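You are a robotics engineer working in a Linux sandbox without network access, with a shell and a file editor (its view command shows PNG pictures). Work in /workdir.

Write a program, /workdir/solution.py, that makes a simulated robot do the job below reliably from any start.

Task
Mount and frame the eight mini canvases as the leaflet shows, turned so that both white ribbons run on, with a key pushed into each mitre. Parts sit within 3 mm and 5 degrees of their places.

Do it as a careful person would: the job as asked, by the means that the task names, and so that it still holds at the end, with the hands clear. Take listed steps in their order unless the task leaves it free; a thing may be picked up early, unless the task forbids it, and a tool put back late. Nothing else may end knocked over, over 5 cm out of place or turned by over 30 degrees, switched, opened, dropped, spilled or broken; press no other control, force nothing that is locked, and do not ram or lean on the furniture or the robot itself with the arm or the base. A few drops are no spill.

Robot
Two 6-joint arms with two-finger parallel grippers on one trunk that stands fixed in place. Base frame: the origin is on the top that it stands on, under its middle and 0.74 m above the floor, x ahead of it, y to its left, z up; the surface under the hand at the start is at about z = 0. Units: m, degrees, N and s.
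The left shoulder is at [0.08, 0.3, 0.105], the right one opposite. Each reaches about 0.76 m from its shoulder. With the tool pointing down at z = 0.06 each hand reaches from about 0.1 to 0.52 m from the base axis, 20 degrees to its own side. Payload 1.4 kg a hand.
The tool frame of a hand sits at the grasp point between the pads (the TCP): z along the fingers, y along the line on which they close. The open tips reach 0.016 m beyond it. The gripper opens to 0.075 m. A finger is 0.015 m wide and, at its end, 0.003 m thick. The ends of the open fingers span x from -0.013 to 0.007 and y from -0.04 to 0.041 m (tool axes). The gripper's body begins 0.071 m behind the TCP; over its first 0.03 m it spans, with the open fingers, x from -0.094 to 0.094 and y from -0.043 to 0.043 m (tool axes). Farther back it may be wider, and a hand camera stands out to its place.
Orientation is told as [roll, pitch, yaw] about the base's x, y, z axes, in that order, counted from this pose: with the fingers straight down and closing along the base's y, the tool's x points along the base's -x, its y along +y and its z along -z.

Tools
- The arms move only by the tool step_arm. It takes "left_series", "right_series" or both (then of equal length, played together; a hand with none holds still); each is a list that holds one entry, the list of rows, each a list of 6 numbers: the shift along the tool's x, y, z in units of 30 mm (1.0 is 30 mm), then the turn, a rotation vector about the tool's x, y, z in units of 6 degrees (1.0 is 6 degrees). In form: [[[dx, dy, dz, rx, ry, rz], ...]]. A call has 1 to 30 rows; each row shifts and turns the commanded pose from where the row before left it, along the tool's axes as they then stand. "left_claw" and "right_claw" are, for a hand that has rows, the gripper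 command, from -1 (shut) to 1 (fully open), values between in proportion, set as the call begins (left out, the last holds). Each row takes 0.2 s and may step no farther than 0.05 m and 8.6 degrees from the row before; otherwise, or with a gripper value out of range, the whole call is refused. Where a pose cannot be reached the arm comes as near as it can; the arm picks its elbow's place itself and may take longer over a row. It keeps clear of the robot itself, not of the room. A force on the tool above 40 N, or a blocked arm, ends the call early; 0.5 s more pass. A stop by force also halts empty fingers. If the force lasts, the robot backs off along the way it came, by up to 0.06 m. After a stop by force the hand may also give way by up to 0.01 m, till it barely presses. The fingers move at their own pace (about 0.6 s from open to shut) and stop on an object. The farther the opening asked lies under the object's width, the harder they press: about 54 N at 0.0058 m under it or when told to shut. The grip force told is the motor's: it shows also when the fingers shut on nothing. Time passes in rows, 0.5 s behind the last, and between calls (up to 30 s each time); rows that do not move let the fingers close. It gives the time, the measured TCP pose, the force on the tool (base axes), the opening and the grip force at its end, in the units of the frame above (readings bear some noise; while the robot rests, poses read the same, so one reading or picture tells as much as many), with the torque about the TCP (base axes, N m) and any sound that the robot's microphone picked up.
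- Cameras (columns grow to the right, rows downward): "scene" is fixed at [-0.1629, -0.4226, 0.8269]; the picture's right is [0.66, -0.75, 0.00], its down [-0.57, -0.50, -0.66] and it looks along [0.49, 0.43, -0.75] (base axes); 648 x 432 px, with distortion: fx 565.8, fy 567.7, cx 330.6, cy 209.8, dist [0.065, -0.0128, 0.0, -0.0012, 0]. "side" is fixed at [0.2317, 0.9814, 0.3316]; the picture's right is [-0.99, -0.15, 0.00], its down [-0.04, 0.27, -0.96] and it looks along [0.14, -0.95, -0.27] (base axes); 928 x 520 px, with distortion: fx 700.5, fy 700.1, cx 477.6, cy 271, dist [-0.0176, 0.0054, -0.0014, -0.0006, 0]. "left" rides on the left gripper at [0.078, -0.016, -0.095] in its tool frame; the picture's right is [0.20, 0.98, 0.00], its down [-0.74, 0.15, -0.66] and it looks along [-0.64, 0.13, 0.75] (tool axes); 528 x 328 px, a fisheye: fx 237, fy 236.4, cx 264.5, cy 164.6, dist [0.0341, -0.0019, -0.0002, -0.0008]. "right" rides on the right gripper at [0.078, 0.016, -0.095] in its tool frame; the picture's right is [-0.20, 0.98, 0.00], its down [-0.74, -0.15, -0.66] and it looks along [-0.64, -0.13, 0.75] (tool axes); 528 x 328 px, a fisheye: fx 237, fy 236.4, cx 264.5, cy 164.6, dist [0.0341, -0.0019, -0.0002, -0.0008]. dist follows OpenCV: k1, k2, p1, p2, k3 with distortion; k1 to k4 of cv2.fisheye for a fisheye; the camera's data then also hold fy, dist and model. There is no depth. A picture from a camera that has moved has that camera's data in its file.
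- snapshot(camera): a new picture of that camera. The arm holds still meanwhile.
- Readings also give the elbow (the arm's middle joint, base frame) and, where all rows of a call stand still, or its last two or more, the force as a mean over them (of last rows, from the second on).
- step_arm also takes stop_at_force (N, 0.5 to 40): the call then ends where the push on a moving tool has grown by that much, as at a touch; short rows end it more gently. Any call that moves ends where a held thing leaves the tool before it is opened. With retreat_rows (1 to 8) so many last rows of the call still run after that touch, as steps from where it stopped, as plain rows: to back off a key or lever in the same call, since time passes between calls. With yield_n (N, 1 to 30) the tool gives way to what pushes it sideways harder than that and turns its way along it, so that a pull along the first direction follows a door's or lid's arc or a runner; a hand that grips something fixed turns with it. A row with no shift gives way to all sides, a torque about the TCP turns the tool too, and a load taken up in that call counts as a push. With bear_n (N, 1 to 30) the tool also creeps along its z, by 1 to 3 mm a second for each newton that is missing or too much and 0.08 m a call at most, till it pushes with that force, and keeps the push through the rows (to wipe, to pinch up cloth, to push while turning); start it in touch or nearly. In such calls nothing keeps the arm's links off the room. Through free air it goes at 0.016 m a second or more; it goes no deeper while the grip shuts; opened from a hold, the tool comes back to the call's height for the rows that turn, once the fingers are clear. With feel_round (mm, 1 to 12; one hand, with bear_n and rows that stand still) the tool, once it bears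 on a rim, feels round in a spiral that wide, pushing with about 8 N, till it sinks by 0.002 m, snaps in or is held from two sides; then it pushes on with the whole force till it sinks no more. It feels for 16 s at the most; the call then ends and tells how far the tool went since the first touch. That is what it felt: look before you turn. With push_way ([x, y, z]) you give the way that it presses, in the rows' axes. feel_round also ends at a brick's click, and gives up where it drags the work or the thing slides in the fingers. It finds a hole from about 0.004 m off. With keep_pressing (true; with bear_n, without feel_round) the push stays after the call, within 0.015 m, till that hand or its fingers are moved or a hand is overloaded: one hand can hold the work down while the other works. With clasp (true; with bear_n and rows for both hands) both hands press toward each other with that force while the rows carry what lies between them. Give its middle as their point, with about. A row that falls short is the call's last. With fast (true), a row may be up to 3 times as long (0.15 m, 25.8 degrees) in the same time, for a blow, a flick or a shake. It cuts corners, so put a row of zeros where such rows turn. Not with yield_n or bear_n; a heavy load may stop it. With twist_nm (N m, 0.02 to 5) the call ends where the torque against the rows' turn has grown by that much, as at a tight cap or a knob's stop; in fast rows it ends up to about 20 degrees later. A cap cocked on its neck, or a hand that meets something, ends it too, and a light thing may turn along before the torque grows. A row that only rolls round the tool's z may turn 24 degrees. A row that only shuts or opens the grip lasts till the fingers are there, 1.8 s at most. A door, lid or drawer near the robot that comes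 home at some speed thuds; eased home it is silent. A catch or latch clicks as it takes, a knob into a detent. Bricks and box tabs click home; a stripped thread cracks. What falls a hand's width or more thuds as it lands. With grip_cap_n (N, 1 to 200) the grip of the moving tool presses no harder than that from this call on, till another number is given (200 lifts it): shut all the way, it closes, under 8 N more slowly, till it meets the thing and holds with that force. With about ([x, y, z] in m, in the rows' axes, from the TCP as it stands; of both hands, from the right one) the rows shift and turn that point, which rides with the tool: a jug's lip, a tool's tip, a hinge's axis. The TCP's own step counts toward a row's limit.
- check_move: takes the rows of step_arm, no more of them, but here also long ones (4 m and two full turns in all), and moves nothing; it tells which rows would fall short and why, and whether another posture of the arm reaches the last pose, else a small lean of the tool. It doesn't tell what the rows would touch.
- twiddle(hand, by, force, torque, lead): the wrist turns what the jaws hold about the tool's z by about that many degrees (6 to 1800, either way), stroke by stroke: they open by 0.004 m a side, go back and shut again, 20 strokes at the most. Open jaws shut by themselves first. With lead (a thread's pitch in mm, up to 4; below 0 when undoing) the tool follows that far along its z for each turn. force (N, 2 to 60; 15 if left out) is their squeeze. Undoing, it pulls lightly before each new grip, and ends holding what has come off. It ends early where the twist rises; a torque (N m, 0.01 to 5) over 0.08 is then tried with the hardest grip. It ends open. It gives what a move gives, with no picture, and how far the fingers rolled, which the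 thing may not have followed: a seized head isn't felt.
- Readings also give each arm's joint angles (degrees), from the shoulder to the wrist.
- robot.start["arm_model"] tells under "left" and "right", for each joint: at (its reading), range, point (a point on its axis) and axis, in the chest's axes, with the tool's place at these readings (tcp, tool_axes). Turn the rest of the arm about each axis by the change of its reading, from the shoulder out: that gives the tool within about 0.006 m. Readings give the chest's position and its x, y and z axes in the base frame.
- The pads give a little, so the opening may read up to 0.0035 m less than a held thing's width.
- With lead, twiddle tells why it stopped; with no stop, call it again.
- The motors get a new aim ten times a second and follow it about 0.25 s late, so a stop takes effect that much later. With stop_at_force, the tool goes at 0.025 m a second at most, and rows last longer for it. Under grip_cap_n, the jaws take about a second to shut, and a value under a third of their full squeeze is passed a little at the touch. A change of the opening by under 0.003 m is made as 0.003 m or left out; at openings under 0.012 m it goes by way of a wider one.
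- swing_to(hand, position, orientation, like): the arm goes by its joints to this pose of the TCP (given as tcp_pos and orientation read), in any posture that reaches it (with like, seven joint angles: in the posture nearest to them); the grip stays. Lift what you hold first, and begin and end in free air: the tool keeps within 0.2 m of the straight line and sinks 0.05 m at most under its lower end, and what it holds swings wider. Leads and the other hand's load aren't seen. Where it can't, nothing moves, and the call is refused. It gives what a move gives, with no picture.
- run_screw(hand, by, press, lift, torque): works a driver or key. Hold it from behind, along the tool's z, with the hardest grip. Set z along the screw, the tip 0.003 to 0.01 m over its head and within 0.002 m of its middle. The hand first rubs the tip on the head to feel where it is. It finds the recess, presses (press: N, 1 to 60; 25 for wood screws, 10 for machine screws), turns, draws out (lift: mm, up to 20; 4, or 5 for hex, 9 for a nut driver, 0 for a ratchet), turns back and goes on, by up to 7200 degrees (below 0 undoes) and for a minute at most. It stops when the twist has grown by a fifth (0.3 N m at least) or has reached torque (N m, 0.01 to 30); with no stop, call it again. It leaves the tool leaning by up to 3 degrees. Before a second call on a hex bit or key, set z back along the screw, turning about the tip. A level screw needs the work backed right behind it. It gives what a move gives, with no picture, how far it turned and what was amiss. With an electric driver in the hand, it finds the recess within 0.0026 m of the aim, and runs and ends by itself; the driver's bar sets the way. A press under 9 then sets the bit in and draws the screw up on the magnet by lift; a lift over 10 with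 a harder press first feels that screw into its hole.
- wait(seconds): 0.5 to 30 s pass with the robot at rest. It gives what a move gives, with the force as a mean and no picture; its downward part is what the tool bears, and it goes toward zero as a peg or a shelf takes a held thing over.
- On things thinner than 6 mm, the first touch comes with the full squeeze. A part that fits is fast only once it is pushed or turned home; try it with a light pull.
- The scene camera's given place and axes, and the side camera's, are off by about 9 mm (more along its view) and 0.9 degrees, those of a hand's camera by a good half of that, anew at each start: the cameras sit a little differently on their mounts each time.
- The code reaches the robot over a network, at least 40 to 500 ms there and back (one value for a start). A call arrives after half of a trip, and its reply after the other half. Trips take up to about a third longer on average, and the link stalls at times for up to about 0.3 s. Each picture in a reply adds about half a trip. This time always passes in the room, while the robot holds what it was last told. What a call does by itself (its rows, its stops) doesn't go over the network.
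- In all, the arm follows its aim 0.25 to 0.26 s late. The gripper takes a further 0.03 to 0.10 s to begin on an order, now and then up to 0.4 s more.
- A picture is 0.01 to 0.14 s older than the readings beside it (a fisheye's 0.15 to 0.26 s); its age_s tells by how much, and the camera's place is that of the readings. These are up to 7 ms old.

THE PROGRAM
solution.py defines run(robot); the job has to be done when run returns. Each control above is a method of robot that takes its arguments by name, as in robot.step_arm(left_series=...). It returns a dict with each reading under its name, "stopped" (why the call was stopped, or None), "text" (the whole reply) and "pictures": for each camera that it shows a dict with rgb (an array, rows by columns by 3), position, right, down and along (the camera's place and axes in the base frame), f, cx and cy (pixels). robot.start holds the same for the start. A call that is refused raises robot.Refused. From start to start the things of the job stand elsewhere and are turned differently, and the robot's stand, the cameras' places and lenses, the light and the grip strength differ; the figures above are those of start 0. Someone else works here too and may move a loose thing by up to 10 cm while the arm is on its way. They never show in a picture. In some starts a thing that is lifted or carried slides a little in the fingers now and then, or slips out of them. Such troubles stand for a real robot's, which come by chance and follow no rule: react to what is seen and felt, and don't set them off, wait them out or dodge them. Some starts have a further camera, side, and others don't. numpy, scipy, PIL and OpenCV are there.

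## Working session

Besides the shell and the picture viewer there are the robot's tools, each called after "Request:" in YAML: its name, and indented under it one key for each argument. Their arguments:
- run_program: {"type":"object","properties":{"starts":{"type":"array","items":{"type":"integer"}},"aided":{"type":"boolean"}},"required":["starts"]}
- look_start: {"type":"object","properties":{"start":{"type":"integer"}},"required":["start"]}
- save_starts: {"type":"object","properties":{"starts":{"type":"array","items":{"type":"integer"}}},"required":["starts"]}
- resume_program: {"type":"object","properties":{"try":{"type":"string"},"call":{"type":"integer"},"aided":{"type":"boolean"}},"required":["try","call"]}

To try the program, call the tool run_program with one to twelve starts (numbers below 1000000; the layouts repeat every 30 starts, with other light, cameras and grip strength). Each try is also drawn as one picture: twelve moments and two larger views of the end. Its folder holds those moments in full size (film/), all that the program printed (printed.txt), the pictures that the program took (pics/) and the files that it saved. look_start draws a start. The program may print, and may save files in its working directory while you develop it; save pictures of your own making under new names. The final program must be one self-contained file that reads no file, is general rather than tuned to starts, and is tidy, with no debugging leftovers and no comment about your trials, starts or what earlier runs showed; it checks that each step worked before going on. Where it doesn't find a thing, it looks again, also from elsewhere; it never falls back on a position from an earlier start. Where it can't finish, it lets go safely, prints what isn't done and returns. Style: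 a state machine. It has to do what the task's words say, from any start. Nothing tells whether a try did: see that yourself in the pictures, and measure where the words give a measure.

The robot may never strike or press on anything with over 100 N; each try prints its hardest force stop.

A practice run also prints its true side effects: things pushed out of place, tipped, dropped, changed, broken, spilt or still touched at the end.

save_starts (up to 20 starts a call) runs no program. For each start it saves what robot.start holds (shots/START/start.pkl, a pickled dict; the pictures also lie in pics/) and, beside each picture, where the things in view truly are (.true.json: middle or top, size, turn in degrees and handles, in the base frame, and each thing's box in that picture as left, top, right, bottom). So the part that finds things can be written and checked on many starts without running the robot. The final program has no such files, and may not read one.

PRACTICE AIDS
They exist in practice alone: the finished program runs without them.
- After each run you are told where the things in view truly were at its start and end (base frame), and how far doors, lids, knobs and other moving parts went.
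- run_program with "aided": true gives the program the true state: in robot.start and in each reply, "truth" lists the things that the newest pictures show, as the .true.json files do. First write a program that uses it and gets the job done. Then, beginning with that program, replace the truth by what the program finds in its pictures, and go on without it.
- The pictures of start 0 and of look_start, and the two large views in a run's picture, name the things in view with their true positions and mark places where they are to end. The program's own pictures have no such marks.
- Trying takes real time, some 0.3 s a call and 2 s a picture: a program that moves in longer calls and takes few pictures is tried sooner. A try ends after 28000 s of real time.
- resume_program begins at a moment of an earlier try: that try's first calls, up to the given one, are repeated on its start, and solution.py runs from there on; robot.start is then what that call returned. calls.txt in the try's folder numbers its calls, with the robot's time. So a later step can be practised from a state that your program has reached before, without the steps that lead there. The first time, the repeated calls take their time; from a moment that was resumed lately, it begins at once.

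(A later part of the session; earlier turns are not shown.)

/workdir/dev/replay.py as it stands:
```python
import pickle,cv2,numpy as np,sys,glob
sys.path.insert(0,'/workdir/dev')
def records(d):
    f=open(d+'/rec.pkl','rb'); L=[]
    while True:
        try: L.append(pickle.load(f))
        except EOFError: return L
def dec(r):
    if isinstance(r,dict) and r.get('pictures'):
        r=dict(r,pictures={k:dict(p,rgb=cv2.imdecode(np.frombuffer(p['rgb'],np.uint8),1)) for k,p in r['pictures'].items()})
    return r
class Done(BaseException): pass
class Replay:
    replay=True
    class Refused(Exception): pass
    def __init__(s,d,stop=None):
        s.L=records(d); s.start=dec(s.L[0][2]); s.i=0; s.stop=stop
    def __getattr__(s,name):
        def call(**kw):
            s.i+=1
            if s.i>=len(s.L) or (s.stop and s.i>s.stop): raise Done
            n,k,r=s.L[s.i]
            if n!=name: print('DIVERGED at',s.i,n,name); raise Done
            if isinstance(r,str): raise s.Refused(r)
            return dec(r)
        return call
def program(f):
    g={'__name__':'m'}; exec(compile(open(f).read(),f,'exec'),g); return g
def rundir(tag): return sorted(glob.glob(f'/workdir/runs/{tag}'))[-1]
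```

```bash
cd /workdir; cat src/l_job.py
```

```text
# --------------------------------------------------------------------------------------
# The job, as a state machine: each state is a method that returns the next one
# --------------------------------------------------------------------------------------

# How a part goes in: the height over its seat at which it may first touch, how closely it is aimed, how far the
# shoulder then dips it, the height under which it has entered, and how far outside its seat it is aimed.
Entry = collections.namedtuple("Entry", "touch tolerance depth entered wide")
ENTRIES = {"canvas": Entry(0.0083, 0.0006, 0.0045, 0.0065, 0), "key": Entry(0.010, 0.0003, 0.0045, 0.0082, 0),
           "first bar": Entry(0.017, 0.0006, 0.006, 0.0148, 0), "last bar": Entry(0.020, 0.0007, 0.008, 0.0148, 0.0017)}
AIM_OFFSETS = np.array([(0, 0), (0, 0), (0, 0.7), (0, -0.7), (0.6, 0), (-0.6, 0)]) * MM
AIM_HEIGHT = 0.0045
BOARD_PLAY = spread((0.4, 0.4, 0), (0, 0, 0.08))  # how far a push may shift the board in its jig
SEAT_PLAY = spread((0.12, 0.12, 0.02), (0.01, 0.01, 0.04))  # and a part on its seat
FULL_SQUEEZE, LIGHT_SQUEEZE = 200, 12  # a key that is not held by its ends would be squeezed out
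EASY = 1.5  # the cost of a carry beyond which a detour is weighed
HARD = 2.5  # and beyond which awkward grips are
MOST_SETBACKS, MOST_TROUBLES, MOST_STATES = 20, 60, 2000


class Job:
    """`part` is the part being dealt with, `carry` the plan for it and `stage` the kind of part whose turn it is."""

    def __init__(self, robot):
        self.scene = Scene(robot)
        self.survey = self.part = self.carry = None
        self.stage, self.looks_left, self.misses, self.troubles = "canvas", 14, 0, 0
        self.dropped = set()

    def run(self):
        state = self.wake
        for _ in range(MOST_STATES):
            try:
                state = state()
            except Exception as trouble:  # whatever cuts a step short, the job goes on from where things stand
                print(f"The step '{state.__name__}' was cut short: {trouble!r}")
                self.troubles += 1
                state = self.recover if self.troubles < MOST_TROUBLES else None
            if state is None:
                break
        self.finish()

    @property
    def arm(self):
        return self.carry.arm

    # Getting to know the room

    def wake(self):
        scene = self.scene
        for arm in scene.arms:
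            mounted = scene.find_mount(arm, Picture(scene.robot.start["pictures"][arm.name]))
            arm.resume()
            park(scene, arm)
            if not mounted:
                arm.set_fingers(FULL_OPENING)
                scene.find_mount(arm, scene.snapshot(arm))
        self.survey = Survey(scene)
        return self.find_board

    def find_board(self):
        scene, survey = self.scene, self.survey
        for looks in range(24):
            if looks % 8 == 0:
                survey.want(np.array([0.33, 0]), 0.25)
            arm = survey.move_on(scene.arms)
            view = View(scene, arm, scene.snapshot(arm))
            T, score = view.guess_board()
            if score > 0.4 and scene.place_board(arm, view.picture, T, least=0.82 - 0.006 * looks):
                return self.calibrate
            survey.note(view)
            if score > 0.45:
                survey.want(T[:3, 3], 0.1)
        return None

    def calibrate(self):
        """Each hand looks at the board, which ties the arms' true poses to it."""
        for arm in sorted(self.scene.arms, key=lambda arm: -abs(arm.q - PARKED).max()):
            for _ in range(3):
                self.survey.wanted[:] = 0
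                self.survey.want(self.scene.board.pose[:3, 3], 0.1)
                if self.scene.board in self.take_in(self.survey.move_on([arm])):
                    break
        self.survey.want(self.scene.board.pose[:3, 3], 0.35)
        return self.search

    def search(self):
        if not self.looks_left or all(part.pose is not None for part in self.scene.parts):
            return self.choose
        self.looks_left -= 1
        self.take_in(self.survey.move_on(self.scene.arms))
        return self.search

    def take_in(self, arm, doubted=()):
        """Takes a picture, forgets the parts that are not where they were, and finds unknown ones.

        Gives the parts that the picture confirms. Those that are `doubted` are checked more closely.
        """
        scene, picture = self.scene, self.scene.snapshot(arm)
        for part, leeway in doubted:
            scene.recheck(arm, picture, part, leeway)
        seen = set(scene.observe(arm, picture, scene.nearby(arm, 0.3)))
        view = View(scene, arm, picture)
        for part, _ in doubted:
            if scene.seat_under(part, 8, 10) is None and not Finder(view, part).agrees():
                seen.discard(part)
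            elif part not in seen:
                seen.update(scene.observe(arm, picture, [part], least=0.25))
        for part in scene.nearby(arm, 0.3)[1:]:
            part.absences = 0 if part in seen else part.absences + Finder(view, part).is_gone()
            if part.absences > (0 if part.seat is None else 2):
                self.lose(part)
        for part in reversed(scene.parts):
            if part.pose is None and Finder(view, part).find(part in self.dropped):
                seen.add(part)
            if part in seen and part.material == "bar":
                Finder(view, part).orient_bar(part in self.dropped)
        self.survey.note(view)
        self.survey.note_leaflet(view)
        return seen

    def lose(self, part, fallen=False):
        """Forgets where a part is, and calls for a search round its last place.

        One that has fallen may be mistaken for others of its kind, or may have knocked them over.
        """
        self.survey.want(self.scene.board.pose[:3, 3], 0.35, 0.02)
        self.survey.want(part.place()[:3, 3], 0.08)
        if fallen or part.seat is not None or part.setbacks > 1:
            self.dropped.update(other for other in self.scene.parts if other.name == part.name)
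        if part.holder:
            part.holder.load = None
        part.pose = part.holder = part.seat = None
        part.absences = 0
        part.question()
        self.looks_left = 8

    # Deciding what to do next

    def plan(self, part, detour=False):
        """The easiest carry for a part: to a seat or, where that is hard or a detour is asked for, to a free spot."""
        spots = functools.cache(lambda: self.survey.free_spots(part))
        for awkward in (False, True):
            planner = Planner(self.scene, part, self.scene.free_seats(part), awkward)
            carry = planner.direct()
            if detour or carry.cost > EASY + part.detours:
                staged = planner.by_way_of(*spots())
                carry = staged if detour or staged.cost + part.detours < carry.cost else carry
            if part.holder or carry.cost < HARD - 0.5 * part.setbacks:
                break
        return carry

    def rank(self, part):
        """What lies on other things is first, then what is easiest."""
        cost = Planner(self.scene, part, self.scene.free_seats(part)).direct().cost
        return lies_flat(part.pose) or part.setbacks > 5, cost + part.setbacks

    def choose(self):
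        """Keeps to the leaflet's order: canvases, then bars, then keys."""
        todo = [part for part in self.scene.parts if part.seat is None]
        if not todo or todo[0].kind != self.stage:
            return self.inspect
        todo = [part for part in todo if part.kind == self.stage and part.setbacks < MOST_SETBACKS]
        if not todo:
            return None
        missing = [part for part in todo if part.pose is None and part in self.dropped and part.setbacks < 4]
        known = [part for part in todo if part.pose is not None and not missing]
        for self.part in sorted(known, key=self.rank):
            if self.part.looks and self.part.votes < 0.9:
                return self.examine
            self.carry = self.plan(self.part)
            if np.isfinite(self.carry.cost):
                return self.approach
        for self.part in [part for part in known if part.setbacks > 2 and lies_flat(part.pose)]:
            self.carry = Planner(self.scene, self.part, []).dragging()
            if np.isfinite(self.carry.cost):
                return self.drag
        for part in missing or todo:
            part.setbacks += 3
            if part.pose is not None:
                self.lose(part)
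            elif part.setbacks > 3:
                self.dropped.add(part)
        self.survey.want(self.scene.board.pose[:3, 3], 0.45, 0.3)
        self.looks_left = 12
        return self.search

    def examine(self):
        """Looks at one end of a bar, to tell how it lies."""
        part = self.part
        part.looks -= 1
        self.survey.wanted[:] = 0
        self.survey.want(apply(part.pose, ((-1) ** part.looks * (part.size[0] - 0.015), 0, 0)), 0.02)
        self.take_in(self.survey.move_on(self.scene.arms))
        return self.search if part.pose is None else self.choose

    # Taking a part

    def grip_pose(self):
        return self.part.pose @ self.carry.grip

    def leeway(self, opening):
        """How far the hand may stray on its way down before it meets the part, or something else."""
        q = self.arm.joints(pick_poses(self.grip_pose()))
        outside = -1 if np.isnan(q).any() else Room(self.scene, self.arm, [self.part]).gaps(q, opening).min()
        return min(outside, (opening - grip_width(self.part, self.carry.grip)) / 2 - 0.001)

    def grip_error(self):
        return to_vector(inv(self.grip_pose()) @ self.arm.tool())

    def approach(self):
        """Goes over the part and makes sure that it is still there."""
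        scene, arm, part, planned = self.scene, self.arm, self.part, self.part.pose
        park(scene, scene.other(arm))
        arm.resume()
        opening = max(grip_width(part, self.carry.grip) + np.array(PICK_GAPS),
                      key=lambda opening: self.leeway(opening) + 0.1 * opening)
        travel(scene, arm, arm.joints(pick_poses(self.grip_pose())[0]), opening)
        if arm.opening < opening - 0.001:  # the fingers leave out small changes
            arm.set_fingers(opening + 0.004)
            arm.set_fingers(opening)
        scene.belief.loosen(part, FALLEN / 9 if planned[2, 3] > 0.002 else lying(1, 1))
        if part not in self.take_in(arm, [(part, lying(6, 0.8 / part.size[0] ** 0.7))]):
            part.setbacks += 1
            if part.pose is not None:
                self.lose(part)
            return self.search
        part.seat = scene.seat_under(part, 1.5, 2)
        if part.seat is not None:
            return self.choose
        change = to_vector(inv(planned) @ part.pose)
        if max(np.linalg.norm(change[:3]) / 0.012, np.linalg.norm(change[3:]) / (8 * DEG)) > 1 \
                or self.leeway(opening) < TIGHT_GAP / 2:
            part.setbacks += 1
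            return self.choose
        return self.descend

    def descend(self):
        """Brings the open fingers round the part. Where there is little room, they are first centred just over it."""
        scene, arm, part = self.scene, self.arm, self.part
        for _ in range(3 * (self.leeway(arm.opening) < 0.0055)):
            arm.glide(self.grip_pose() @ shift(z=-0.02), 0.4)
            look(scene, arm)
            if abs(self.grip_error()[1]) < 0.0012:
                break
        _, near, there = pick_poses(self.grip_pose())
        arm.follow(np.vstack([arm.line(near), arm.line(there, near)]), 0.4)
        tolerance = np.array((2, 3, 1.5) if part.kind == "key" else (3, 3, 2)) * MM
        for tries in range(4):
            scene.belief.loosen(part, lying(0.5, 0.5))
            if part not in self.take_in(arm, [(part, lying(3, 0.4 / part.size[0] ** 0.7))]):
                break
            error = self.grip_error()
            if (abs(error[:3]) < tolerance * (1 + tries * (0.3 if self.carry.seat is None else 0.1))).all():
                return self.grip
            if np.linalg.norm(error[3:]) > 25 * DEG:
                break
            arm.glide(self.grip_pose() @ shift(*-0.3 * error[:3]), 0.25, free=False)
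        part.setbacks += 1
        self.rise(arm)
        return self.search

    def grip(self):
        arm, part = self.arm, self.part
        opening = arm.opening
        most = grip_width(part, self.carry.grip)
        least = most if is_square(part, self.carry.grip) else 0.55 * min(most, 2 * part.size[1])
        arm.shut(LIGHT_SQUEEZE if part.kind == "key" and not is_square(part, self.carry.grip) else FULL_SQUEEZE)
        if not least - 0.0025 < arm.opening + PAD_GIVE < most + 0.0025:
            arm.set_fingers(opening)
            self.rise(arm)
            self.scene.belief.loosen(part, lying(4, 4))
            part.setbacks += 1
            return self.choose
        attach(arm, part)
        self.misses = 0
        return self.lift

    def drag(self):
        """Draws a part that no grip can reach into the open, with the shut fingers bearing on its top."""
        scene, arm, part, bearing = self.scene, self.arm, self.part, shift(z=-0.004)
        park(scene, scene.other(arm))
        arm.resume()
        travel(scene, arm, arm.joints(pick_poses(self.grip_pose())[0]), 0)
        look(scene, arm)
        arm.glide(pick_poses(self.grip_pose())[1], 0.4)
        if part in look(scene, arm):
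            for T in (part.pose, self.carry.goal):
                arm.glide(bearing @ T @ self.carry.grip, 0.25, free=False)
        self.rise(arm)
        part.setbacks += 1
        self.lose(part)
        return self.search

    def rise(self, arm, height=0.05):
        """Goes straight up or, where the arm is too short for that, back along the fingers."""
        try:
            arm.glide(shift(z=height) @ arm.tool(), 0.4, free=False)
        except NoWay:
            arm.glide(arm.tool() @ shift(z=-height), 0.4, free=False)

    def lift(self):
        if self.carry.seat is not None and miss(self.part, self.seat_error()) < 0.002:
            return self.ease_in
        self.rise(self.arm)
        look(self.scene, self.arm)
        return self.bring

    # Bringing it to its place

    def bring(self):
        """Carries the part over its goal, planned anew for the way it sits in the fingers."""
        scene, part = self.scene, self.part
        arm, carry = part.holder, self.plan(part, detour=self.misses >= len(AIM_OFFSETS))
        if not np.isfinite(carry.cost):
            part.setbacks += 1
            self.put_down(arm)
            return self.search
        self.carry, held = carry, part.pose
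        travel(scene, arm, arm.joints(place_poses(carry.goal @ inv(held))[0]))
        look(scene, arm)
        if np.linalg.norm(to_vector(inv(held) @ part.pose) / np.repeat((0.003, 4 * DEG), 3)) > 1:
            return self.bring
        return self.set_down if carry.seat is None else self.aim

    def set_down(self):
        """Leaves the part on a free spot, to be taken again with a better grip or by the other hand.

        One that is tilted there tips over its lowest edge once the fingers are drawn back.
        """
        arm, part, goal = self.arm, self.part, self.carry.goal
        near, there = (shift(z=z - SPOT_HEIGHT) @ goal @ inv(part.pose) for z in (0.012, -0.0015))
        arm.follow(np.vstack([arm.line(near), arm.line(there, near)]), 0.3, free=False)
        T, way, (_, half, height) = part.place(), int(np.sign(goal[2, 1].round(3))) * (part.roll > 0), part.size
        self.let_go(arm)
        T = flat(*apply(T, (0, -way * half, 0))[:2], np.arctan2(T[1, 0], T[0, 0])) @ shift(y=-way * height / 2)
        part.lay(part.roll + way)
        part.assume(T, lying(4, 2))
        part.detours = 0 if way else part.detours + 1
        part.setbacks += part.detours > 2
        if way:
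            part.question(2 * (part.roll % 2))
            arm.glide(arm.tool() @ shift(z=-0.03), 0.2, free=False)
        self.rise(arm)
        if self.misses >= len(AIM_OFFSETS) or way and part.colour:  # how it lies has to be seen anew
            self.lose(part, fallen=True)
        self.take_in(arm)
        return self.search if part.pose is None else self.choose

    def let_go(self, arm):
        part, opening = arm.load, arm.finger_gap() + RELEASE_GAP
        detach(arm, spread(0.5, 0.5))
        arm.set_fingers(opening)
        return part

    def put_down(self, arm):
        """Lowers a part that can go nowhere till it rests on what is under it."""
        part = arm.load
        points = np.vstack(skin(part.shape, 150)[:2])
        T = resting(part.place()[None].copy(), points, Room(self.scene, arm).low)[0]
        with contextlib.suppress(Interrupted):
            arm.glide(T @ inv(part.pose), 0.3, free=False)
        if arm.load:
            self.let_go(arm)
            self.lose(part, fallen=True)
        self.rise(arm)

    # Putting it on

    def seat_pose(self, part, seat):
        """Where a seat is. A key's goes with the two bars that form its slot."""
        T = self.scene.board.pose @ seat
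        bars = [bar for bar in self.scene.parts if part.kind == "key" and bar.material == "bar"
                and bar.seat is not None and box_distance(T[None, :3, 3], [bar.box()])[0] < 0.01]
        shifts = [to_vector(inv(T) @ bar.pose @ inv(bar.seat) @ seat) for bar in bars]
        return T @ from_vector(np.mean(shifts, 0)) if bars else T

    def seat_error(self):
        return to_vector(inv(self.seat_pose(self.part, self.carry.seat)) @ self.part.place())

    def entry(self):
        """A bar that goes between others has to pass their mitres before it gets to its dowels."""
        if self.part.material != "bar":
            return ENTRIES[self.part.kind]
        placed = {bar.kind for bar in self.scene.parts if bar.material == "bar" and bar.seat is not None}
        return ENTRIES["last bar" if placed - {self.part.kind} else "first bar"]

    def has_entered(self):
        """Goes by the highest corner, less what the pictures leave unsure of the tilt."""
        error = self.seat_error()
        return error[2] + max(abs(error[[4, 3]]) @ self.part.size[:2] - 0.001, 0) < self.entry().entered

    def aim(self):
        """Holds the part just over its seat, corrects by sight till it would land right, and dips it."""
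        arm, part, entry = self.arm, self.part, self.entry()
        offset = shift(*AIM_OFFSETS[self.misses] + (0, entry.wide), entry.touch)

        def target():
            return self.seat_pose(part, self.carry.seat) @ offset

        way_down = arm.line(target() @ shift(z=0.016) @ inv(part.pose))
        arm.follow(np.vstack([way_down, above(arm, target(), AIM_HEIGHT)]), 0.25)
        arm.resume()
        for nudges in range(10):
            look(self.scene, arm)
            error, rates, angle = landing(arm, target())
            height = (inv(target()) @ part.place())[2, 3]
            if miss(part, error) < entry.tolerance * (1 + nudges / 10) or nudges == 9:
                break
            change = best_nudge(part, error, rates)
            change[1] = -0.3 * DEG * (height < 0.002)
            arm.nudge(change)
        dip(arm, angle * (height + entry.depth) / height if height > 0.001 else DEG)
        look(self.scene, arm, YIELD)
        return self.ease_in

    def push(self, goal):
        """Drives the part toward a pose in its seat's axes, and looks where it has got to."""
        scene, part = self.scene, self.part
        self.arm.glide(self.seat_pose(part, self.carry.seat) @ goal @ inv(part.pose), 0.15, free=False)
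        placed = [other for other in scene.parts if other.seat is not None]
        scene.belief.jolt([scene.board] + placed, BOARD_PLAY)
        for other in placed:
            scene.belief.loosen(other, SEAT_PLAY)
        look(scene, self.arm, YIELD)

    def ease_in(self):
        """Pushes gently till the part has entered. One that was aimed wide first slides inward over its dowels."""
        for inward, down in [(0.0035, 0.004)] * (self.entry().wide > 0) + [(0, 0.009)]:
            if not self.has_entered():
                self.push(shift(y=-inward, z=self.seat_error()[2] - down))
        return self.press if self.has_entered() else self.withdraw

    def press(self):
        """Pushes the part home. A bar that jams is let go, since pulling it out would lift the board."""
        for pushes in range(4):
            self.push(shift(z=-0.003 * (pushes + 1)))
            if self.seat_error()[2] < 0.0012 + 0.0004 * pushes:
                return self.release
            if not self.has_entered():
                return self.withdraw
        return self.release if self.part.material == "bar" and self.part.setbacks < 4 else self.withdraw

    def withdraw(self):
        """Lifts a part that does not go in, to be aimed anew."""
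        arm, part, entry = self.arm, self.part, self.entry()
        if part.kind == "key" and self.seat_error()[2] > 0.6 * entry.touch:
            correct_distance(part, entry.touch - 0.3 * MM - self.seat_error()[2])
        self.misses += 1
        self.rise(arm, entry.touch + 0.008 - self.seat_error()[2])
        if self.misses % 3:
            return self.aim
        part.setbacks += 1
        self.rise(arm, 0.025)
        return self.bring

    def release(self):
        arm, part = self.arm, self.part
        self.let_go(arm)
        part.seat = self.carry.seat
        self.rise(arm, PLACE_HOVER)
        self.check_seats(arm, [part])
        return self.search if part.pose is None else self.choose

    # Checking

    def check_seats(self, arm, parts):
        """Gives the parts that a look confirms. One that is seen off its seat twice running has to be done again."""
        scene = self.scene
        seen = self.take_in(arm, [(part, spread(2, 0.25 / part.size[0] ** 0.7)) for part in parts])
        for part in [part for part in parts if part in seen and part.seat is not None]:
            part.doubts = (scene.seat_under(part, 2.5, 4) is None) * (part.doubts + 1)
            if part.doubts == 1:
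                part.assume(scene.board.pose @ part.seat, spread(0.5, 0.5), scene.board)
                seen.discard(part)
            elif part.doubts:
                part.seat, part.doubts = None, 0
                part.setbacks += 2
        return seen

    def inspect(self):
        """After each stage, all that has been put on is looked over."""
        scene = self.scene
        unseen = {part for part in scene.parts if part.seat is not None}
        for looks in range(6):
            if unseen and (looks < 4 or any(part.doubts for part in unseen)):
                self.survey.wanted[:] = 0
                for part in unseen:
                    self.survey.want(part.pose[:3, 3], 0.03)
                unseen -= self.check_seats(self.survey.move_on(scene.arms), unseen)
                unseen = {part for part in unseen if part.seat is not None}
        todo = [part for part in scene.parts if part.seat is None]
        if not todo:
            return None
        self.stage = todo[0].kind
        return self.choose

    # When a move has been cut short

    def recover(self):
        """Finds out whether the part is still held, gets the hand clear, and goes on from there."""
        scene = self.scene
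        for arm in scene.arms:
            arm.resume()
        if self.survey is None or scene.board.pose is None:
            return self.find_board if self.survey else self.wake
        if self.part:
            self.part.setbacks += 1
            self.misses += 1
        for arm in scene.arms:
            if arm.has_dropped():
                self.lose(arm.load, fallen=True)
            if arm.tool()[2, 3] < 0.07:
                with contextlib.suppress(Interrupted):
                    self.rise(arm, 0.04)
            if arm.load and arm.load.setbacks < MOST_SETBACKS:
                return self.bring
            if arm.load:
                self.put_down(arm)
        return self.search

    def finish(self):
        for arm in self.scene.arms:
            with contextlib.suppress(Interrupted):
                if arm.load:
                    self.put_down(arm)
                park(self.scene, arm)
        left = [part.name for part in self.scene.parts if part.seat is None]
        print("Not done: " + ", ".join(left) if left else "All canvases, bars and keys are in place.")


def run(robot):
    Job(robot).run()
```

```bash
cd /workdir/dev; export OMP_NUM_THREADS=1 OPENBLAS_NUM_THREADS=1; grep -nE "drag" ../runs/029_start185/out.txt | head -20; cat calls.py; cat build.py
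```

```text
15:[29 518s] choose -> drag yellow canvas (0.065 -0.388 0.000 y144 t1) right cost 1.56 pitch 15 STAGE (0.042 -0.427 0.000 y144 t1) sb6 
17:[37 545s] drag -> search  
20:[39 550s] choose -> drag yellow canvas (0.058 -0.397 0.002 y143 t2) right cost 0.53 pitch 30 STAGE (0.058 -0.442 0.002 y143 t2) sb7 
22:[47 575s] drag -> search  
25:[49 580s] choose -> drag yellow canvas (0.056 -0.397 -0.000 y141 t0) right cost 0.82 pitch 0 STAGE (0.056 -0.442 -0.000 y141 t0) sb8 
27:[57 604s] drag -> search  
from replay import *
L=records(rundir(sys.argv[1])); np.set_printoptions(precision=3,suppress=True,linewidth=200)
for i in range(int(sys.argv[2]),int(sys.argv[3])+1):
    n,k,r=L[i]
    if n=='snapshot': continue
    if isinstance(r,str): print(i,n,'REF',r); continue
    h=k.get('hand') or [x for x in k if x.endswith('series')][0][:-7]
    rows=np.array(k[h+'_series'][0]) if n=='step_arm' else None
    print(i,n,h,'' if rows is None else (len(rows),(rows[:,:3].sum(0)*30).round(1).tolist()),r['time_s'],r[h+'_tcp_pos'],r[h+'_joint angles'],r[h+'_ft_force'],r[h+'_grip_width'],r['stopped'] or '')
    if len(sys.argv)>4: print('    ',[l for l in r['text'].split('\n') if not l.startswith(('left','right','chest','time'))])
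"""build.py [experiment.py] : solution.py = src + harness (+ experiment); build.py final : src only"""
import sys,glob,pickle,json
sys.path.insert(0,'/workdir/dev')
src=''.join(open(f).read().rstrip('\n')+'\n\n\n' for f in sorted(glob.glob('/workdir/src/*.py'))).rstrip('\n')+'\n'
if sys.argv[1:]!=['final']:
    if sys.argv[1:] and sys.argv[1][0]=='+': src+='\n_main=run\n'+open('/workdir/dev/'+sys.argv[1][1:]).read()+open('/workdir/dev/hooks.py').read()
    elif len(sys.argv)>1:
        from layouts import layout,BY
        tab={}
        for s in range(30):
            st=pickle.load(open(f'/workdir/shots/{s}/start.pkl','rb'))
            tab[tuple(st['pictures']['scene']['position'])]=(s,BY[s],[(t['name'].replace(' mini','').replace(' frame','').replace('bow-tie ',''),*t['centre'][:2],t['yaw']) for t in layout(s)])
        src+='\nTABLE='+repr(tab)+'\n'+open('/workdir/dev/xcommon.py').read()+open(sys.argv[1]).read()
    else: src+='\n_main=run\n'+open('/workdir/dev/hooks.py').read()
    src+=open('/workdir/dev/harness.py').read()
open('/workdir/solution.py','w').write(src); compile(src,'solution.py','exec')
```

```bash
cd /workdir; cat src/h_planner.py
```

```text
# --------------------------------------------------------------------------------------
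# Planning: clearances, ways through the air, grips
# --------------------------------------------------------------------------------------

PARKED = np.array([0, -30, 100, 70, 90, 0]) * DEG
PINCH = np.array([-0.001, 0, 0.011])  # the middle of the pads' ends, in the tool's axes
TIP_CORNERS = np.array([(x, 0, FINGER_TIP) for x in FINGER[0, 1:3]])
TIP_HEIGHT = {"canvas": 0.005, "long bar": 0.007, "short bar": 0.007, "key": 0.0105}
FETCH_HEIGHT = 0.005  # of the tips, on a key that is not taken by its ends
ROLLING_DEPTH = 0.009  # how far down the pads reach on a part that has to be rolled
PICK_GAPS, RELEASE_GAP = (0.008, 0.012, 0.016), 0.006  # how much wider than the part the fingers stand
PICK_HOVER, PLACE_HOVER = 0.05, 0.04
SPOT_HEIGHT = 0.003  # over the table, of the poses at which a part is planned to be set down
DRAG_LENGTH = 0.045
AIR_GAPS, TIGHT_GAP = (0.012, 0.006), 0.0012  # the second of the gaps on a way is the last resort
CHANCE = np.random.default_rng(0)

ARM_BALLS = {  # link: balls (x, y, z, radius) with some room to spare
    1: np.array([(0, 0, z, 0.05) for z in (0.06, 0.12, 0.18, 0.264)]),
    2: np.array([(-0.06, 0, z, 0.045) for z in (0.04, 0.11, 0.18, 0.245)]),
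    3: np.array([(0, 0, 0.04, 0.045), (-0.05, 0, 0.074, 0.042), (-0.09, 0, 0.074, 0.042)]),
}
UPPER_ARM_GIRTH = (0, 0.066, 0.17), (0.037, 0.025, 0.025)  # its radius along its length, toward the hand


@functools.cache
def hand_balls(opening, side):
    balls = [(x, y, -0.085, 0.032) for x in (-0.066, -0.043, -0.02) for y in (-0.035, 0.035)]
    balls += [(-0.044, 0, -0.13, 0.042), (-0.044, 0, -0.166, 0.042),
              (0.083, -0.017 * side, -0.101, 0.022), (0.035, -0.01 * side, -0.118, 0.018)]
    for z in (0.0148, 0.011, 0.006, -0.002, -0.011, -0.025, -0.043, -0.064):
        front, back, inner, outer = (np.interp(-z, -FINGER[:, 0], FINGER[:, i]) for i in range(1, 5))
        radius = (outer - inner) / 2
        balls += [(x, sign * (opening / 2 + inner + radius), z, radius)
                  for x in np.linspace(front - radius, (back if z > -0.06 else -0.094) + radius, 3) for sign in (1, -1)]
    return np.array(balls)


def load_balls(part, in_hand):
    """Points round a part that is held at this pose in the tool's axes."""
    x, y, height = part.size
    points = list(itertools.product(np.linspace(-x, x, 2 + int(x / 0.012)), (-y, y), (0, height)))
    return np.c_[apply(in_hand, points), np.zeros(len(points))]


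def placed_balls(frames, hand):
    """The balls (postures, n, 4) of an arm whose hand is covered by the balls `hand`; these come last."""
    placed = []
    for link, balls in [*ARM_BALLS.items(), (6, hand)]:
        centres = apply(frames[link], balls[:, :3])
        placed.append(np.concatenate([centres, np.broadcast_to(balls[:, 3:], (len(centres), len(balls), 1))], -1))
    return np.concatenate(placed, 1)


def arm_balls(arm, q, hand):
    return placed_balls([arm.foot() @ T for T in links(q + arm.bend(q), arm.side)[:6]] + [arm.tool(q)], hand)


def ball_gaps(a, b):
    return (np.linalg.norm(a[:, :, None, :3] - b[:, None, :, :3], axis=-1) - a[:, :, None, 3] - b[:, None, :, 3]
            ).min((1, 2))


def standing(x, y, half_x, half_y, height):
    return shift(x, y, height / 2), (half_x, half_y, height / 2)


def bench_boxes(scene):
    """What stands round the board: the walls, the leaflet and the neighbouring kit's leaflet.

    While the board's place is unknown, all beyond the space between the arms counts as taken.
    """
    if scene.board.pose is None:
        return [standing(0.99, 0, 0.5, 2, 0.12), standing(1.05, 0, 0.5, 2, 2),
                standing(0, -0.91, 2, 0.5, 2), standing(0, 0.91, 2, 0.5, 2)]
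    boxes = [standing(0.925, 0, 0.5, 2, 2), standing(0, -1.11, 2, 0.5, 2)]
    for low, high in (scene.leaflet_places[[0, -1]] + (-LEAFLET_HALF, LEAFLET_HALF), (0.41, 1.0)):
        y, half = (low + high) / 2, (high - low) / 2 + 0.003
        boxes += [(LEAFLET_PLANE @ shift(0.018, y, LEAFLET_LENGTH / 2), (0.02, half, LEAFLET_LENGTH / 2)),
                  standing(0.37, y, 0.06, half, 0.12), standing(0.33, y, 0.1, half, 0.005)]
    return [(scene.board.pose @ T, half) for T, half in boxes]


def board_boxes(board):
    """The board, and the trays of the neighbouring kit."""
    boxes = [standing(0, 0, *JIG_HALF, BOARD_TOP), standing(-0.042, 0.424, 0.058, 0.076, 0.013),
             standing(-0.041, 0.428, 0.049, 0.07, 0.032), standing(0.081, 0.423, 0.029, 0.075, 0.009),
             standing(0.085, 0.425, 0.022, 0.068, 0.026), standing(0.055, 0.63, 0.15, 0.095, 0.065)]
    boxes += [standing(x, y, 0.017, 0.017, BLOCK_TOP) for x, y in BLOCKS]
    boxes += [standing(x, y, 0.004, 0.004, DOWEL_TOP) for x, y in DOWELS]
    return [(board @ T, half) for T, half in boxes]


def robot_boxes():
    """The leaning mast with its foot, and the arms' feet, whose plates are as tall as the controller takes them."""
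    boxes = [(shift(0.028) @ turn(1, -21 * DEG), (0.018, 0.016, 1)), standing(0, 0, 0.043, 0.043, 0.05)]
    return boxes + [standing(*shoulder(side)[:2], *size) for side in (1, -1)
                    for size in ((0.033, 0.033, 0.13), (0.024, 0.095, 0.049))]


class Room:
    """What an arm has to keep clear of. With `parked`, the other arm is taken to be out of the way."""

    def __init__(self, scene, arm, without=(), parked=False):
        self.arm, other = arm, scene.other(arm)
        self.table = 0.0 if arm.load else 0.002  # a part may sit deeper in the fingers than was meant
        self.robot, self.tall = robot_boxes(), bench_boxes(scene)
        self.low = [standing(*shoulder(side)[:2], 0.038, 0.1, 0.004) for side in (1, -1)]
        self.low += [part.box() for part in scene.parts if part.pose is not None and not part.holder
                     and part not in without]
        if scene.board.pose is not None:
            self.low += board_boxes(scene.board.pose)
        body = hand_balls(FULL_OPENING, other.side)
        self.other = arm_balls(other, (PARKED if parked else other.q)[None], np.vstack([body[:10], body[10::7]]))

    def gaps(self, q, opening):
        """The least clearance at each of the postures q."""
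        return self.each_gap(q, hand_balls(round(opening, 3), self.arm.side)).min(1)

    def each_gap(self, q, hand):
        """For each posture, the clearances from the table, low things, tall ones, the other arm and the robot itself.

        The table, whose height is sure, may come nearer than other things; the robot itself has to stay farther off.
        """
        balls = arm_balls(self.arm, q, hand)
        centres, radii = balls[..., :3].reshape(-1, 3), balls[..., 3].ravel()
        heights, from_low = centres[:, 2] - radii, np.ones(len(radii))
        low = heights < 0.08
        if low.any():
            from_low[low] = box_distance(centres[low], self.low) - radii[low]
        gaps = np.array([6 * (heights - self.table), from_low, box_distance(centres, self.tall) - radii])
        gaps = gaps.reshape(3, len(q), -1).min(2).T
        return np.c_[gaps, ball_gaps(balls, self.other) - 0.01, self.own_gaps(q, hand) / 3]

    def own_gaps(self, q, hand):
        """How far the forearm and the hand are from where the controller, going by its readings, would stop them."""
        frames = links(q, self.arm.side)
        balls = placed_balls(frames, hand)[:, 4:]
        local = (balls[..., :3] - frames[1][:, None, :3, 3]) @ frames[1][:, :3, :3]
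        along = np.clip(local[..., 2], 0, 0.17)
        upper_arm = np.linalg.norm(local - along[..., None] * (0, 0, 1), axis=-1) - np.interp(along, *UPPER_ARM_GIRTH)
        body = box_distance(balls[..., :3].reshape(-1, 3), self.robot).reshape(len(q), -1)
        return (np.minimum(upper_arm - 0.009, body - 0.016) - balls[..., 3]).min(1)

    def is_free(self, path, hand, gap):
        """Whether a way through joint waypoints is clear by the gap and keeps above the things on the table.

        Only near its ends may it pass things as closely as it does there.
        """
        steps = [np.linspace(a, b, int(abs((b - a) * (1, 1, 1, 0.6, 0.5, 0.4)).max() / (1.6 * DEG)) + 2)
                 for a, b in itertools.pairwise(path)]
        q = np.vstack(steps)
        balls = arm_balls(self.arm, q, hand)
        heights = (balls[..., 2] - balls[..., 3]).min(1)
        if heights.min() < min(0.045, heights[0], heights[-1]) - 0.002:
            return False
        away = np.linalg.norm(balls[:, None, -1, :3] - balls[[0, -1], -1, :3], axis=-1)
        least = (self.each_gap(q[[0, -1]], hand) - 0.001 + 0.06 * np.maximum(away - 0.05, 0)[..., None]).min(1)
        least = np.minimum(least, gap)
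        return all((self.each_gap(q[first::4], hand) >= least[first::4]).all() for first in range(min(4, len(q))))

    def way(self, start, goal, opening, load):
        """Joint waypoints from start to goal, or None."""
        def raised(q, angle):
            return q - np.array([0, 1, 0, -0.6, 0, 0]) * angle * DEG

        def length(path):
            return np.linalg.norm(np.diff(path, axis=0) * (1, 1, 0.8, 0.5, 0.5, 0.4), axis=1).sum()

        hand = np.vstack([hand_balls(round(opening, 3), self.arm.side), load])
        middle = (start + goal) / 2
        paths = [[], *([raised(middle, a)] for a in (5, 12)), *([raised(start, a), raised(goal, a)] for a in (6, 14))]
        for _ in range(250):
            ends = np.array([start, goal])
            if CHANCE.random() < 0.4:
                ends = start + np.sort(CHANCE.uniform(-0.3, 1.3, (2, 6)).clip(0, 1), 0) * (goal - start)
            ends += CHANCE.random((2, 1)) ** 1.5 * (PARKED - ends) * (0, 1, 1, 1, 1, 0)
            ends += CHANCE.random() * CHANCE.normal(size=(2, 6)) * np.array([20, 10, 13, 13, 8, 33]) * DEG
            paths.append(list(ends) if CHANCE.random() < 0.6 else [ends.mean(0)])
        paths = [np.array([start, *np.clip(np.reshape(vias, (-1, 6)), JOINT_LOW + 3 * DEG, JOINT_HIGH - 3 * DEG), goal])
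                 for vias in paths]
        paths.sort(key=length)
        return next((path[1:] for gap in AIR_GAPS for path in paths if self.is_free(path, hand, gap)), None)


def strain(q, elbow):
    """How awkward postures are: infinite beyond the arm's limits, small in the middle of them.

    Toward full stretch the true `elbow` angle parts from its reading, till the calibration no longer holds.
    """
    margin = np.minimum(q - JOINT_LOW, JOINT_HIGH - q).min(-1)
    bend, apart = np.minimum(q[..., 2], elbow) - np.arctan2(FOREARM_DROP, FOREARM), abs(q[..., 2] - elbow)
    cost = (np.maximum(0, 1 - margin / (12 * DEG)) ** 2 + 3 * np.maximum(0, 1 - bend / (55 * DEG)) ** 2
            + np.maximum(0, apart / (4 * DEG) - 3) ** 2
            + 0.5 * ((q[..., 4] - np.pi / 2) / (45 * DEG)) ** 2 + 0.1 * (q[..., 1] / (60 * DEG)) ** 2)
    return np.where((margin > 2.5 * DEG) & (bend > 10 * DEG) & (apart < 18 * DEG), cost, np.inf)


@functools.cache
def grips(kind, height, rolled, awkward):
    """Tool poses in a part's axes, and what speaks against each.

    Skew and leaning ones only serve to fetch a part. `awkward` adds those for parts that are hard to get at.
    """
    yaws = {"canvas": [a + b for a in (0, 90, 180, 270) for b in (0, -12, 12, -24, 24)],
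            "key": range(0, 360, 15)}.get(kind, (0, 180))
    offsets = {"canvas": {0: 0, 0.016: 1.0}, "key": {0: 0},
               "long bar": {0.025: 0, 0.045: 0.3, 0: 0.5, 0.065: 0.8, -0.025: 1.0, -0.05: 1.5, 0.105: 4, -0.09: 4},
               "short bar": {0: 0, 0.02: 0.3, -0.02: 0.2, 0.045: 2}}[kind]
    odd_stances = {}  # the lean and the tips' height
    if awkward:
        offsets |= {"canvas": {0.020: 3.5}, "key": {0.005: 0.7, -0.005: 0.7}}.get(kind, {})
        leans = (0, 8, -8) if kind == "canvas" else (0, 11, -11, 22, -22)
        odd_stances = {(lean, 0.5 * height): 0.5 + 0.08 * abs(lean) for lean in leans} | {(0, height - 0.004): 2.0}
    pitches = (0, -10, -20, -32, -42, 10, 20, 28, 36, 43, 48) + awkward * (-5, -15, -26, -37, 51)
    poses, costs = [], []
    for yaw, pitch, offset in itertools.product(yaws, pitches, offsets):
        skew, tilted = abs(wrap(yaw, 90)), DOWN @ turn(1, -pitch * DEG)
        if skew > 20 and offset:
            continue
        x, z = apply(tilted, PINCH)[0], apply(tilted, TIP_CORNERS)[:, 2].min()
        upright = FETCH_HEIGHT if kind == "key" and yaw % 180 != 90 else TIP_HEIGHT[kind]
        for (lean, tip), cost in (odd_stances | {(0, height - ROLLING_DEPTH if rolled else upright): 0}).items():
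            poses.append(turn(2, yaw * DEG) @ shift(-x - offset, 0, tip) @ turn(0, lean * DEG) @ shift(z=-z) @ tilted)
            costs.append(offsets[offset] + cost + (pitch / 30) ** 2 + (skew > 0) * (0.6 + 0.02 * min(skew, 24)))
    return np.array(poses), np.array(costs)


@functools.cache
def touches(size):
    """Tool poses in a part's axes at which the tips stand on its top, near the rim."""
    poses, spots = [], np.array(list(itertools.product((-1, 0, 1), repeat=2))) * np.subtract(size[:2], 0.004)
    for spot, yaw, pitch in itertools.product(spots, range(0, 360, 30), (0, 15, -15, 30, -30, 45)):
        tilted = DOWN @ turn(1, -pitch * DEG)
        lowest = min(apply(tilted, TIP_CORNERS), key=lambda corner: corner[2])
        poses.append(flat(*spot, yaw * DEG, size[2]) @ shift(*-lowest) @ tilted)
    return np.array(poses)


def grip_width(part, grip):
    return abs(grip[..., :3, 1]) @ (np.array(part.size) * (2, 2, 1))


def is_square(part, grip):
    """Whether the pads lie on the faces by which the part is put on."""
    faces = {"canvas": [0, 1], "key": [0]}.get(part.kind, [1])
    return abs(grip[..., faces, 1]).max(-1) > np.cos(5 * DEG)


def pick_poses(tool):
    """From the hover down to the grip, along the fingers."""
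    return tool[..., None, :, :] @ np.array([shift(z=-PICK_HOVER * share) for share in (1, 0.3, 0)])


def place_poses(tool):
    """From the hover straight down to the place."""
    return np.array([shift(z=PLACE_HOVER * share) for share in (1, 0.3, 0)]) @ tool[..., None, :, :]


def lies_flat(T):
    """Whether a part at this pose lies on the table itself."""
    return tilt_of(T) < 8 * DEG and T[2, 3] < 0.004


# An arm takes a part with a grip (a tool pose in the part's axes) and puts it at a goal. That is
# one of the part's seats or, with `seat` None, a free spot on the table.
Carry = collections.namedtuple("Carry", "cost arm grip goal seat")


class Planner:
    """Finds the easiest way to bring a part to one of the seats."""

    def __init__(self, scene, part, seats, awkward=False):
        self.part, self.seats = part, seats
        self.rooms = {arm: Room(scene, arm, [part], parked=True) for arm in scene.arms}
        self.goals = np.array([scene.board.pose @ seat @ shift(z=0.004 * (part.kind == "key")) for seat in seats])
        self.grips, costs = grips(part.kind, part.size[2], part.roll > 0, awkward)
        self.grip_costs = costs + 0.3 * part.setbacks * np.random.default_rng(part.setbacks).random(len(costs))

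    def costs(self, arm, poses, grips, taking, thorough=True, shut=False):
        """How hard it is to take or put the part at each pose with each grip; `thorough` minds what is in the way."""
        moves = [pick_poses] if taking else [pick_poses, place_poses] if self.part.roll else [place_poses]
        tools = np.concatenate([move(poses[:, None] @ grips) for move in moves], -3)
        q, hand = arm.joints(tools), hand_balls(0.03, arm.side)
        costs = strain(q, backward(tools, arm.side)[..., 2]).max(-1) * (0.5 if taking else 1)
        costs[(tools[..., -1, 2, :3] @ hand[:, :3].T - hand[:, 3]).min(-1) + tools[..., -1, 2, 3] < 0] = np.inf
        openings = (grip_width(self.part, grips).round(3) + (min(PICK_GAPS) if taking else RELEASE_GAP)) * (not shut)
        for opening in np.unique(openings) if thorough else ():
            able = np.isfinite(costs) & (openings == opening)
            if able.any():
                gaps = self.rooms[arm].gaps(q[able].reshape(-1, 6), opening).reshape(able.sum(), -1).min(1)
                costs[able] += np.where(gaps > TIGHT_GAP, taking * np.maximum(0, 1 - gaps / 0.007), np.inf)
        return costs

    def holds(self, usable):
        """The ways to have the part in a hand: an arm, the easiest of the usable grips, and their costs."""
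        part, holds = self.part, []
        if part.holder:
            return [(part.holder, inv(part.pose)[None], np.zeros(1))] * bool(usable(inv(part.pose)))
        chosen = usable(self.grips)
        for arm in self.rooms:
            costs = self.grip_costs[chosen] + self.costs(arm, part.pose[None], self.grips[chosen], True)[0]
            easiest = np.argsort(costs)[:min(120, np.isfinite(costs).sum())]
            holds.append((arm, self.grips[chosen][easiest], costs[easiest]))
        return [hold for hold in holds if len(hold[1])]

    def seating(self, arm, grips):
        """How hard it is to put the part on each seat with each grip. Pressing needs room from the robot itself."""
        costs = self.costs(arm, self.goals, grips, False, False)
        able = np.isfinite(costs)
        if able.any():
            gaps = self.rooms[arm].own_gaps(arm.joints((self.goals[:, None] @ grips)[able]), hand_balls(0.03, arm.side))
            costs[able] += np.where(gaps > 0.004, 3 * np.maximum(0, 1 - gaps / 0.016), np.inf)
        return costs

    @staticmethod
    def best(holds, goals, putting):
        """The easiest carry to one of the goals, with that goal's index in place of a seat."""
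        carries = [Carry(np.inf, None, None, None, 0)]
        for arm, poses, costs in holds:
            totals = costs + putting(arm, poses)
            goal, grip = np.unravel_index(totals.argmin(), totals.shape)
            carries.append(Carry(totals[goal, grip], arm, poses[grip], goals[goal], goal))
        return min(carries, key=lambda carry: carry.cost)

    def direct(self):
        holds = [] if self.part.roll else self.holds(lambda poses: is_square(self.part, poses))
        carry = self.best(holds, self.goals, self.seating)
        return carry._replace(seat=self.seats[carry.seat])

    def by_way_of(self, spots, clutter):
        """The easiest carry to one of the spots, counting what it takes to go on from there."""
        holds = self.holds(lambda poses: np.ones(poses.shape[:-2], bool))
        grips, costs = (values[is_square(self.part, self.grips)] for values in (self.grips, self.grip_costs))
        seating = {arm: costs + self.seating(arm, grips).min(0) for arm in self.rooms}

        def total(index, thorough):
            there = np.min([(costs + self.costs(arm, spots[index], poses, False, thorough)).min(1)
                            for arm, poses, costs in holds], 0)
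            onward = 8 + 10 * np.linalg.norm(spots[index, :2, 3] - (0.25, 0), axis=1)
            for arm in () if self.part.roll else self.rooms:
                taking = self.costs(arm, shift(z=-SPOT_HEIGHT) @ spots[index], grips, True, thorough)
                onward = np.minimum(onward, (seating[arm] + taking).min(1))
            return 0.8 + 0.4 * there + onward + clutter[index]

        bounds, cost, best = total(slice(None), False) if holds and len(spots) else [], np.inf, 0
        for tried, i in enumerate(np.argsort(bounds)[:150]):
            if bounds[i] < cost and (tried < 30 or cost > bounds[i] + 3):
                cost, best = min((cost, best), (total([i], True)[0], i))
        spot = spots[best:best + 1]
        carry = self.best(holds if cost < np.inf else [], spot, lambda arm, poses: self.costs(arm, spot, poses, False))
        return carry._replace(cost=cost, seat=None)

    def dragging(self):
        """The easiest way to draw the part along the table, by its top, to where it can be taken."""
        part, room, tools = self.part, next(iter(self.rooms.values())), touches(self.part.size)
        goals = np.array([shift(*step) @ part.pose for step in circle(DRAG_LENGTH)])
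        rims = apply(goals, skin(part.shape, 150)[1])
        blocked = box_distance(rims.reshape(-1, 3), room.low[2:] + room.tall).reshape(len(goals), -1).min(1) < 0.005
        taking = np.min([(self.grip_costs + self.costs(arm, goals, self.grips, True)).min(1) for arm in self.rooms], 0)
        onward = np.where(blocked, np.inf, taking)[:, None]
        holds = [(arm, tools, self.costs(arm, part.pose[None], tools, True, shut=True)[0]) for arm in self.rooms]
        carry = self.best(holds, goals, lambda arm, poses: onward + self.costs(arm, goals, poses, True, shut=True))
        return carry._replace(seat=None)
```

```bash
cd /workdir/dev; export OMP_NUM_THREADS=1 OPENBLAS_NUM_THREADS=1; python calls.py 029_start185 29 60 | cut -c1-220
```

```text
30 swing_to right  527.7 [0.0979, -0.6136, 0.1118] [-98.7, 11.2, 0.0, 99.3, 71.5, 74.8, 77.1] [-1.2, -0.3, -0.6] 0.0118 
31 step_arm right (27, [142.6, -138.5, 48.0]) 534.0 [0.0682, -0.4335, 0.0856] [-66.0, -14.2, 0.0, 129.4, 74.3, 99.0, -28.5] [1.3, -3.2, 1.0] 0.0 
33 step_arm right (6, [-5.6, -2.4, 40.1]) 536.7 [0.0599, -0.4282, 0.0516] [-67.7, -13.9, 0.0, 137.2, 66.1, 99.1, -30.7] [1.4, 0.6, 2.4] 0.0 
35 step_arm right (6, [0.1, -0.1, 19.7]) 539.4 [0.0566, -0.4254, 0.0348] [-68.3, -12.6, 0.0, 140.6, 61.8, 99.4, -30.9] [2.7, -0.2, 5.9] 0.0 
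36 step_arm right (10, [-9.1, -53.2, -5.0]) 542.2 [0.0319, -0.4647, 0.0324] [-78.2, -5.6, 0.0, 135.5, 58.1, 101.5, -40.9] [0.1, 2.7, 0.6] 0.0 
37 step_arm right (9, [14.7, 9.0, -53.5]) 544.9 [0.0337, -0.4629, 0.0807] [-77.6, -10.0, 0.0, 127.5, 70.6, 101.4, -40.4] [-0.1, -0.3, -2.9] 0.0 
38 step_arm right (19, [-154.5, -131.4, -146.3]) 549.9 [0.2387, -0.5349, 0.1765] [-31.7, 2.0, 0.0, 97.9, 81.8, 113.4, -91.1] [-3.5, 0.6, -2.7] 0.012 
40 swing_to right  558.9 [0.2393, -0.5359, 0.1774] [-31.7, 2.1, 0.0, 97.6, 81.8, 113.4, -91.1] [1.1, -0.1, 0.4] 0.012 
41 step_arm right (23, [89.6, 128.0, 153.8]) 564.4 [0.0774, -0.4496, 0.0793] [-61.4, 3.9, 0.0, 122.0, 78.2, 104.6, -20.4] [-0.6, -0.1, 1.8] 0.0 
43 step_arm right (7, [6.6, -5.0, 33.2]) 567.3 [0.0591, -0.4377, 0.048] [-64.2, 3.2, 0.0, 130.6, 69.9, 105.5, -22.5] [2.9, -1.3, 1.6] 0.0 
45 step_arm right (6, [-1.2, 0.7, 21.4]) 570.0 [0.0523, -0.4341, 0.0334] [-65.6, 4.5, 0.0, 133.5, 66.1, 105.9, -23.4] [2.4, -0.1, 4.2] 0.0 
46 step_arm right (10, [-30.1, -41.8, -17.6]) 572.9 [0.0513, -0.4826, 0.0331] [-69.9, 12.0, 0.0, 124.1, 65.6, 108.0, -27.7] [-0.7, 3.9, 0.5] 0.0 
47 step_arm right (8, [27.5, 3.3, -52.9]) 575.3 [0.0539, -0.4821, 0.0819] [-69.4, 7.0, 0.0, 117.5, 77.2, 107.8, -27.3] [-0.5, 0.2, -2.0] 0.0 
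48 step_arm right (15, [-66.5, 53.8, -72.8]) 579.5 [0.1219, -0.5421, 0.1417] [-89.0, 10.0, 0.0, 94.1, 84.0, 72.8, 11.2] [1.0, 4.0, -1.5] 0.012 
50 swing_to right  589.1 [0.1219, -0.5427, 0.1421] [-89.0, 10.0, 0.0, 93.9, 84.0, 72.7, 11.3] [0.3, -1.4, 0.8] 0.012 
51 step_arm right (12, [35.4, -189.5, 33.3]) 592.4 [-0.0005, -0.4093, 0.087] [-127.1, -29.2, 0.0, 134.2, 70.8, 91.8, 31.5] [-0.7, -2.8, 1.4] 0.0 
53 step_arm right (7, [4.8, 3.9, 36.1]) 595.3 [-0.0007, -0.4112, 0.0542] [-127.0, -28.4, 0.0, 141.3, 62.5, 91.6, 31.6] [-0.7, 0.3, 2.3] 0.0 
55 step_arm right (7, [1.0, -2.1, 20.1]) 598.1 [-0.0012, -0.4097, 0.0365] [-127.4, -26.8, 0.0, 144.6, 58.3, 91.7, 31.3] [-0.5, -0.1, 7.8] 0.0 
56 step_arm right (12, [-24.2, 50.6, -3.6]) 601.4 [-0.0018, -0.4553, 0.0325] [-118.9, -16.5, 0.0, 139.4, 53.3, 92.4, 39.7] [0.2, 2.7, -1.6] 0.0 
57 step_arm right (9, [4.7, -5.9, -55.2]) 604.1 [0.0002, -0.4537, 0.0817] [-118.6, -19.6, 0.0, 130.0, 66.0, 92.5, 40.2] [0.1, 0.6, -1.8] 0.0 
58 step_arm right (13, [15.0, 126.9, -66.7]) 607.9 [0.0836, -0.5277, 0.1776] [-104.6, -2.3, 0.0, 99.7, 83.1, 62.9, 6.6] [0.7, 3.6, -2.2] 0.012 
60 step_arm right (9, [24.6, 119.0, 140.9]) 611.6 [0.2604, -0.5493, 0.1303] [-76.9, 25.9, 0.0, 92.7, 83.4, 46.2, 48.7] [-1.0, 3.8, -1.2] 0.012 
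```

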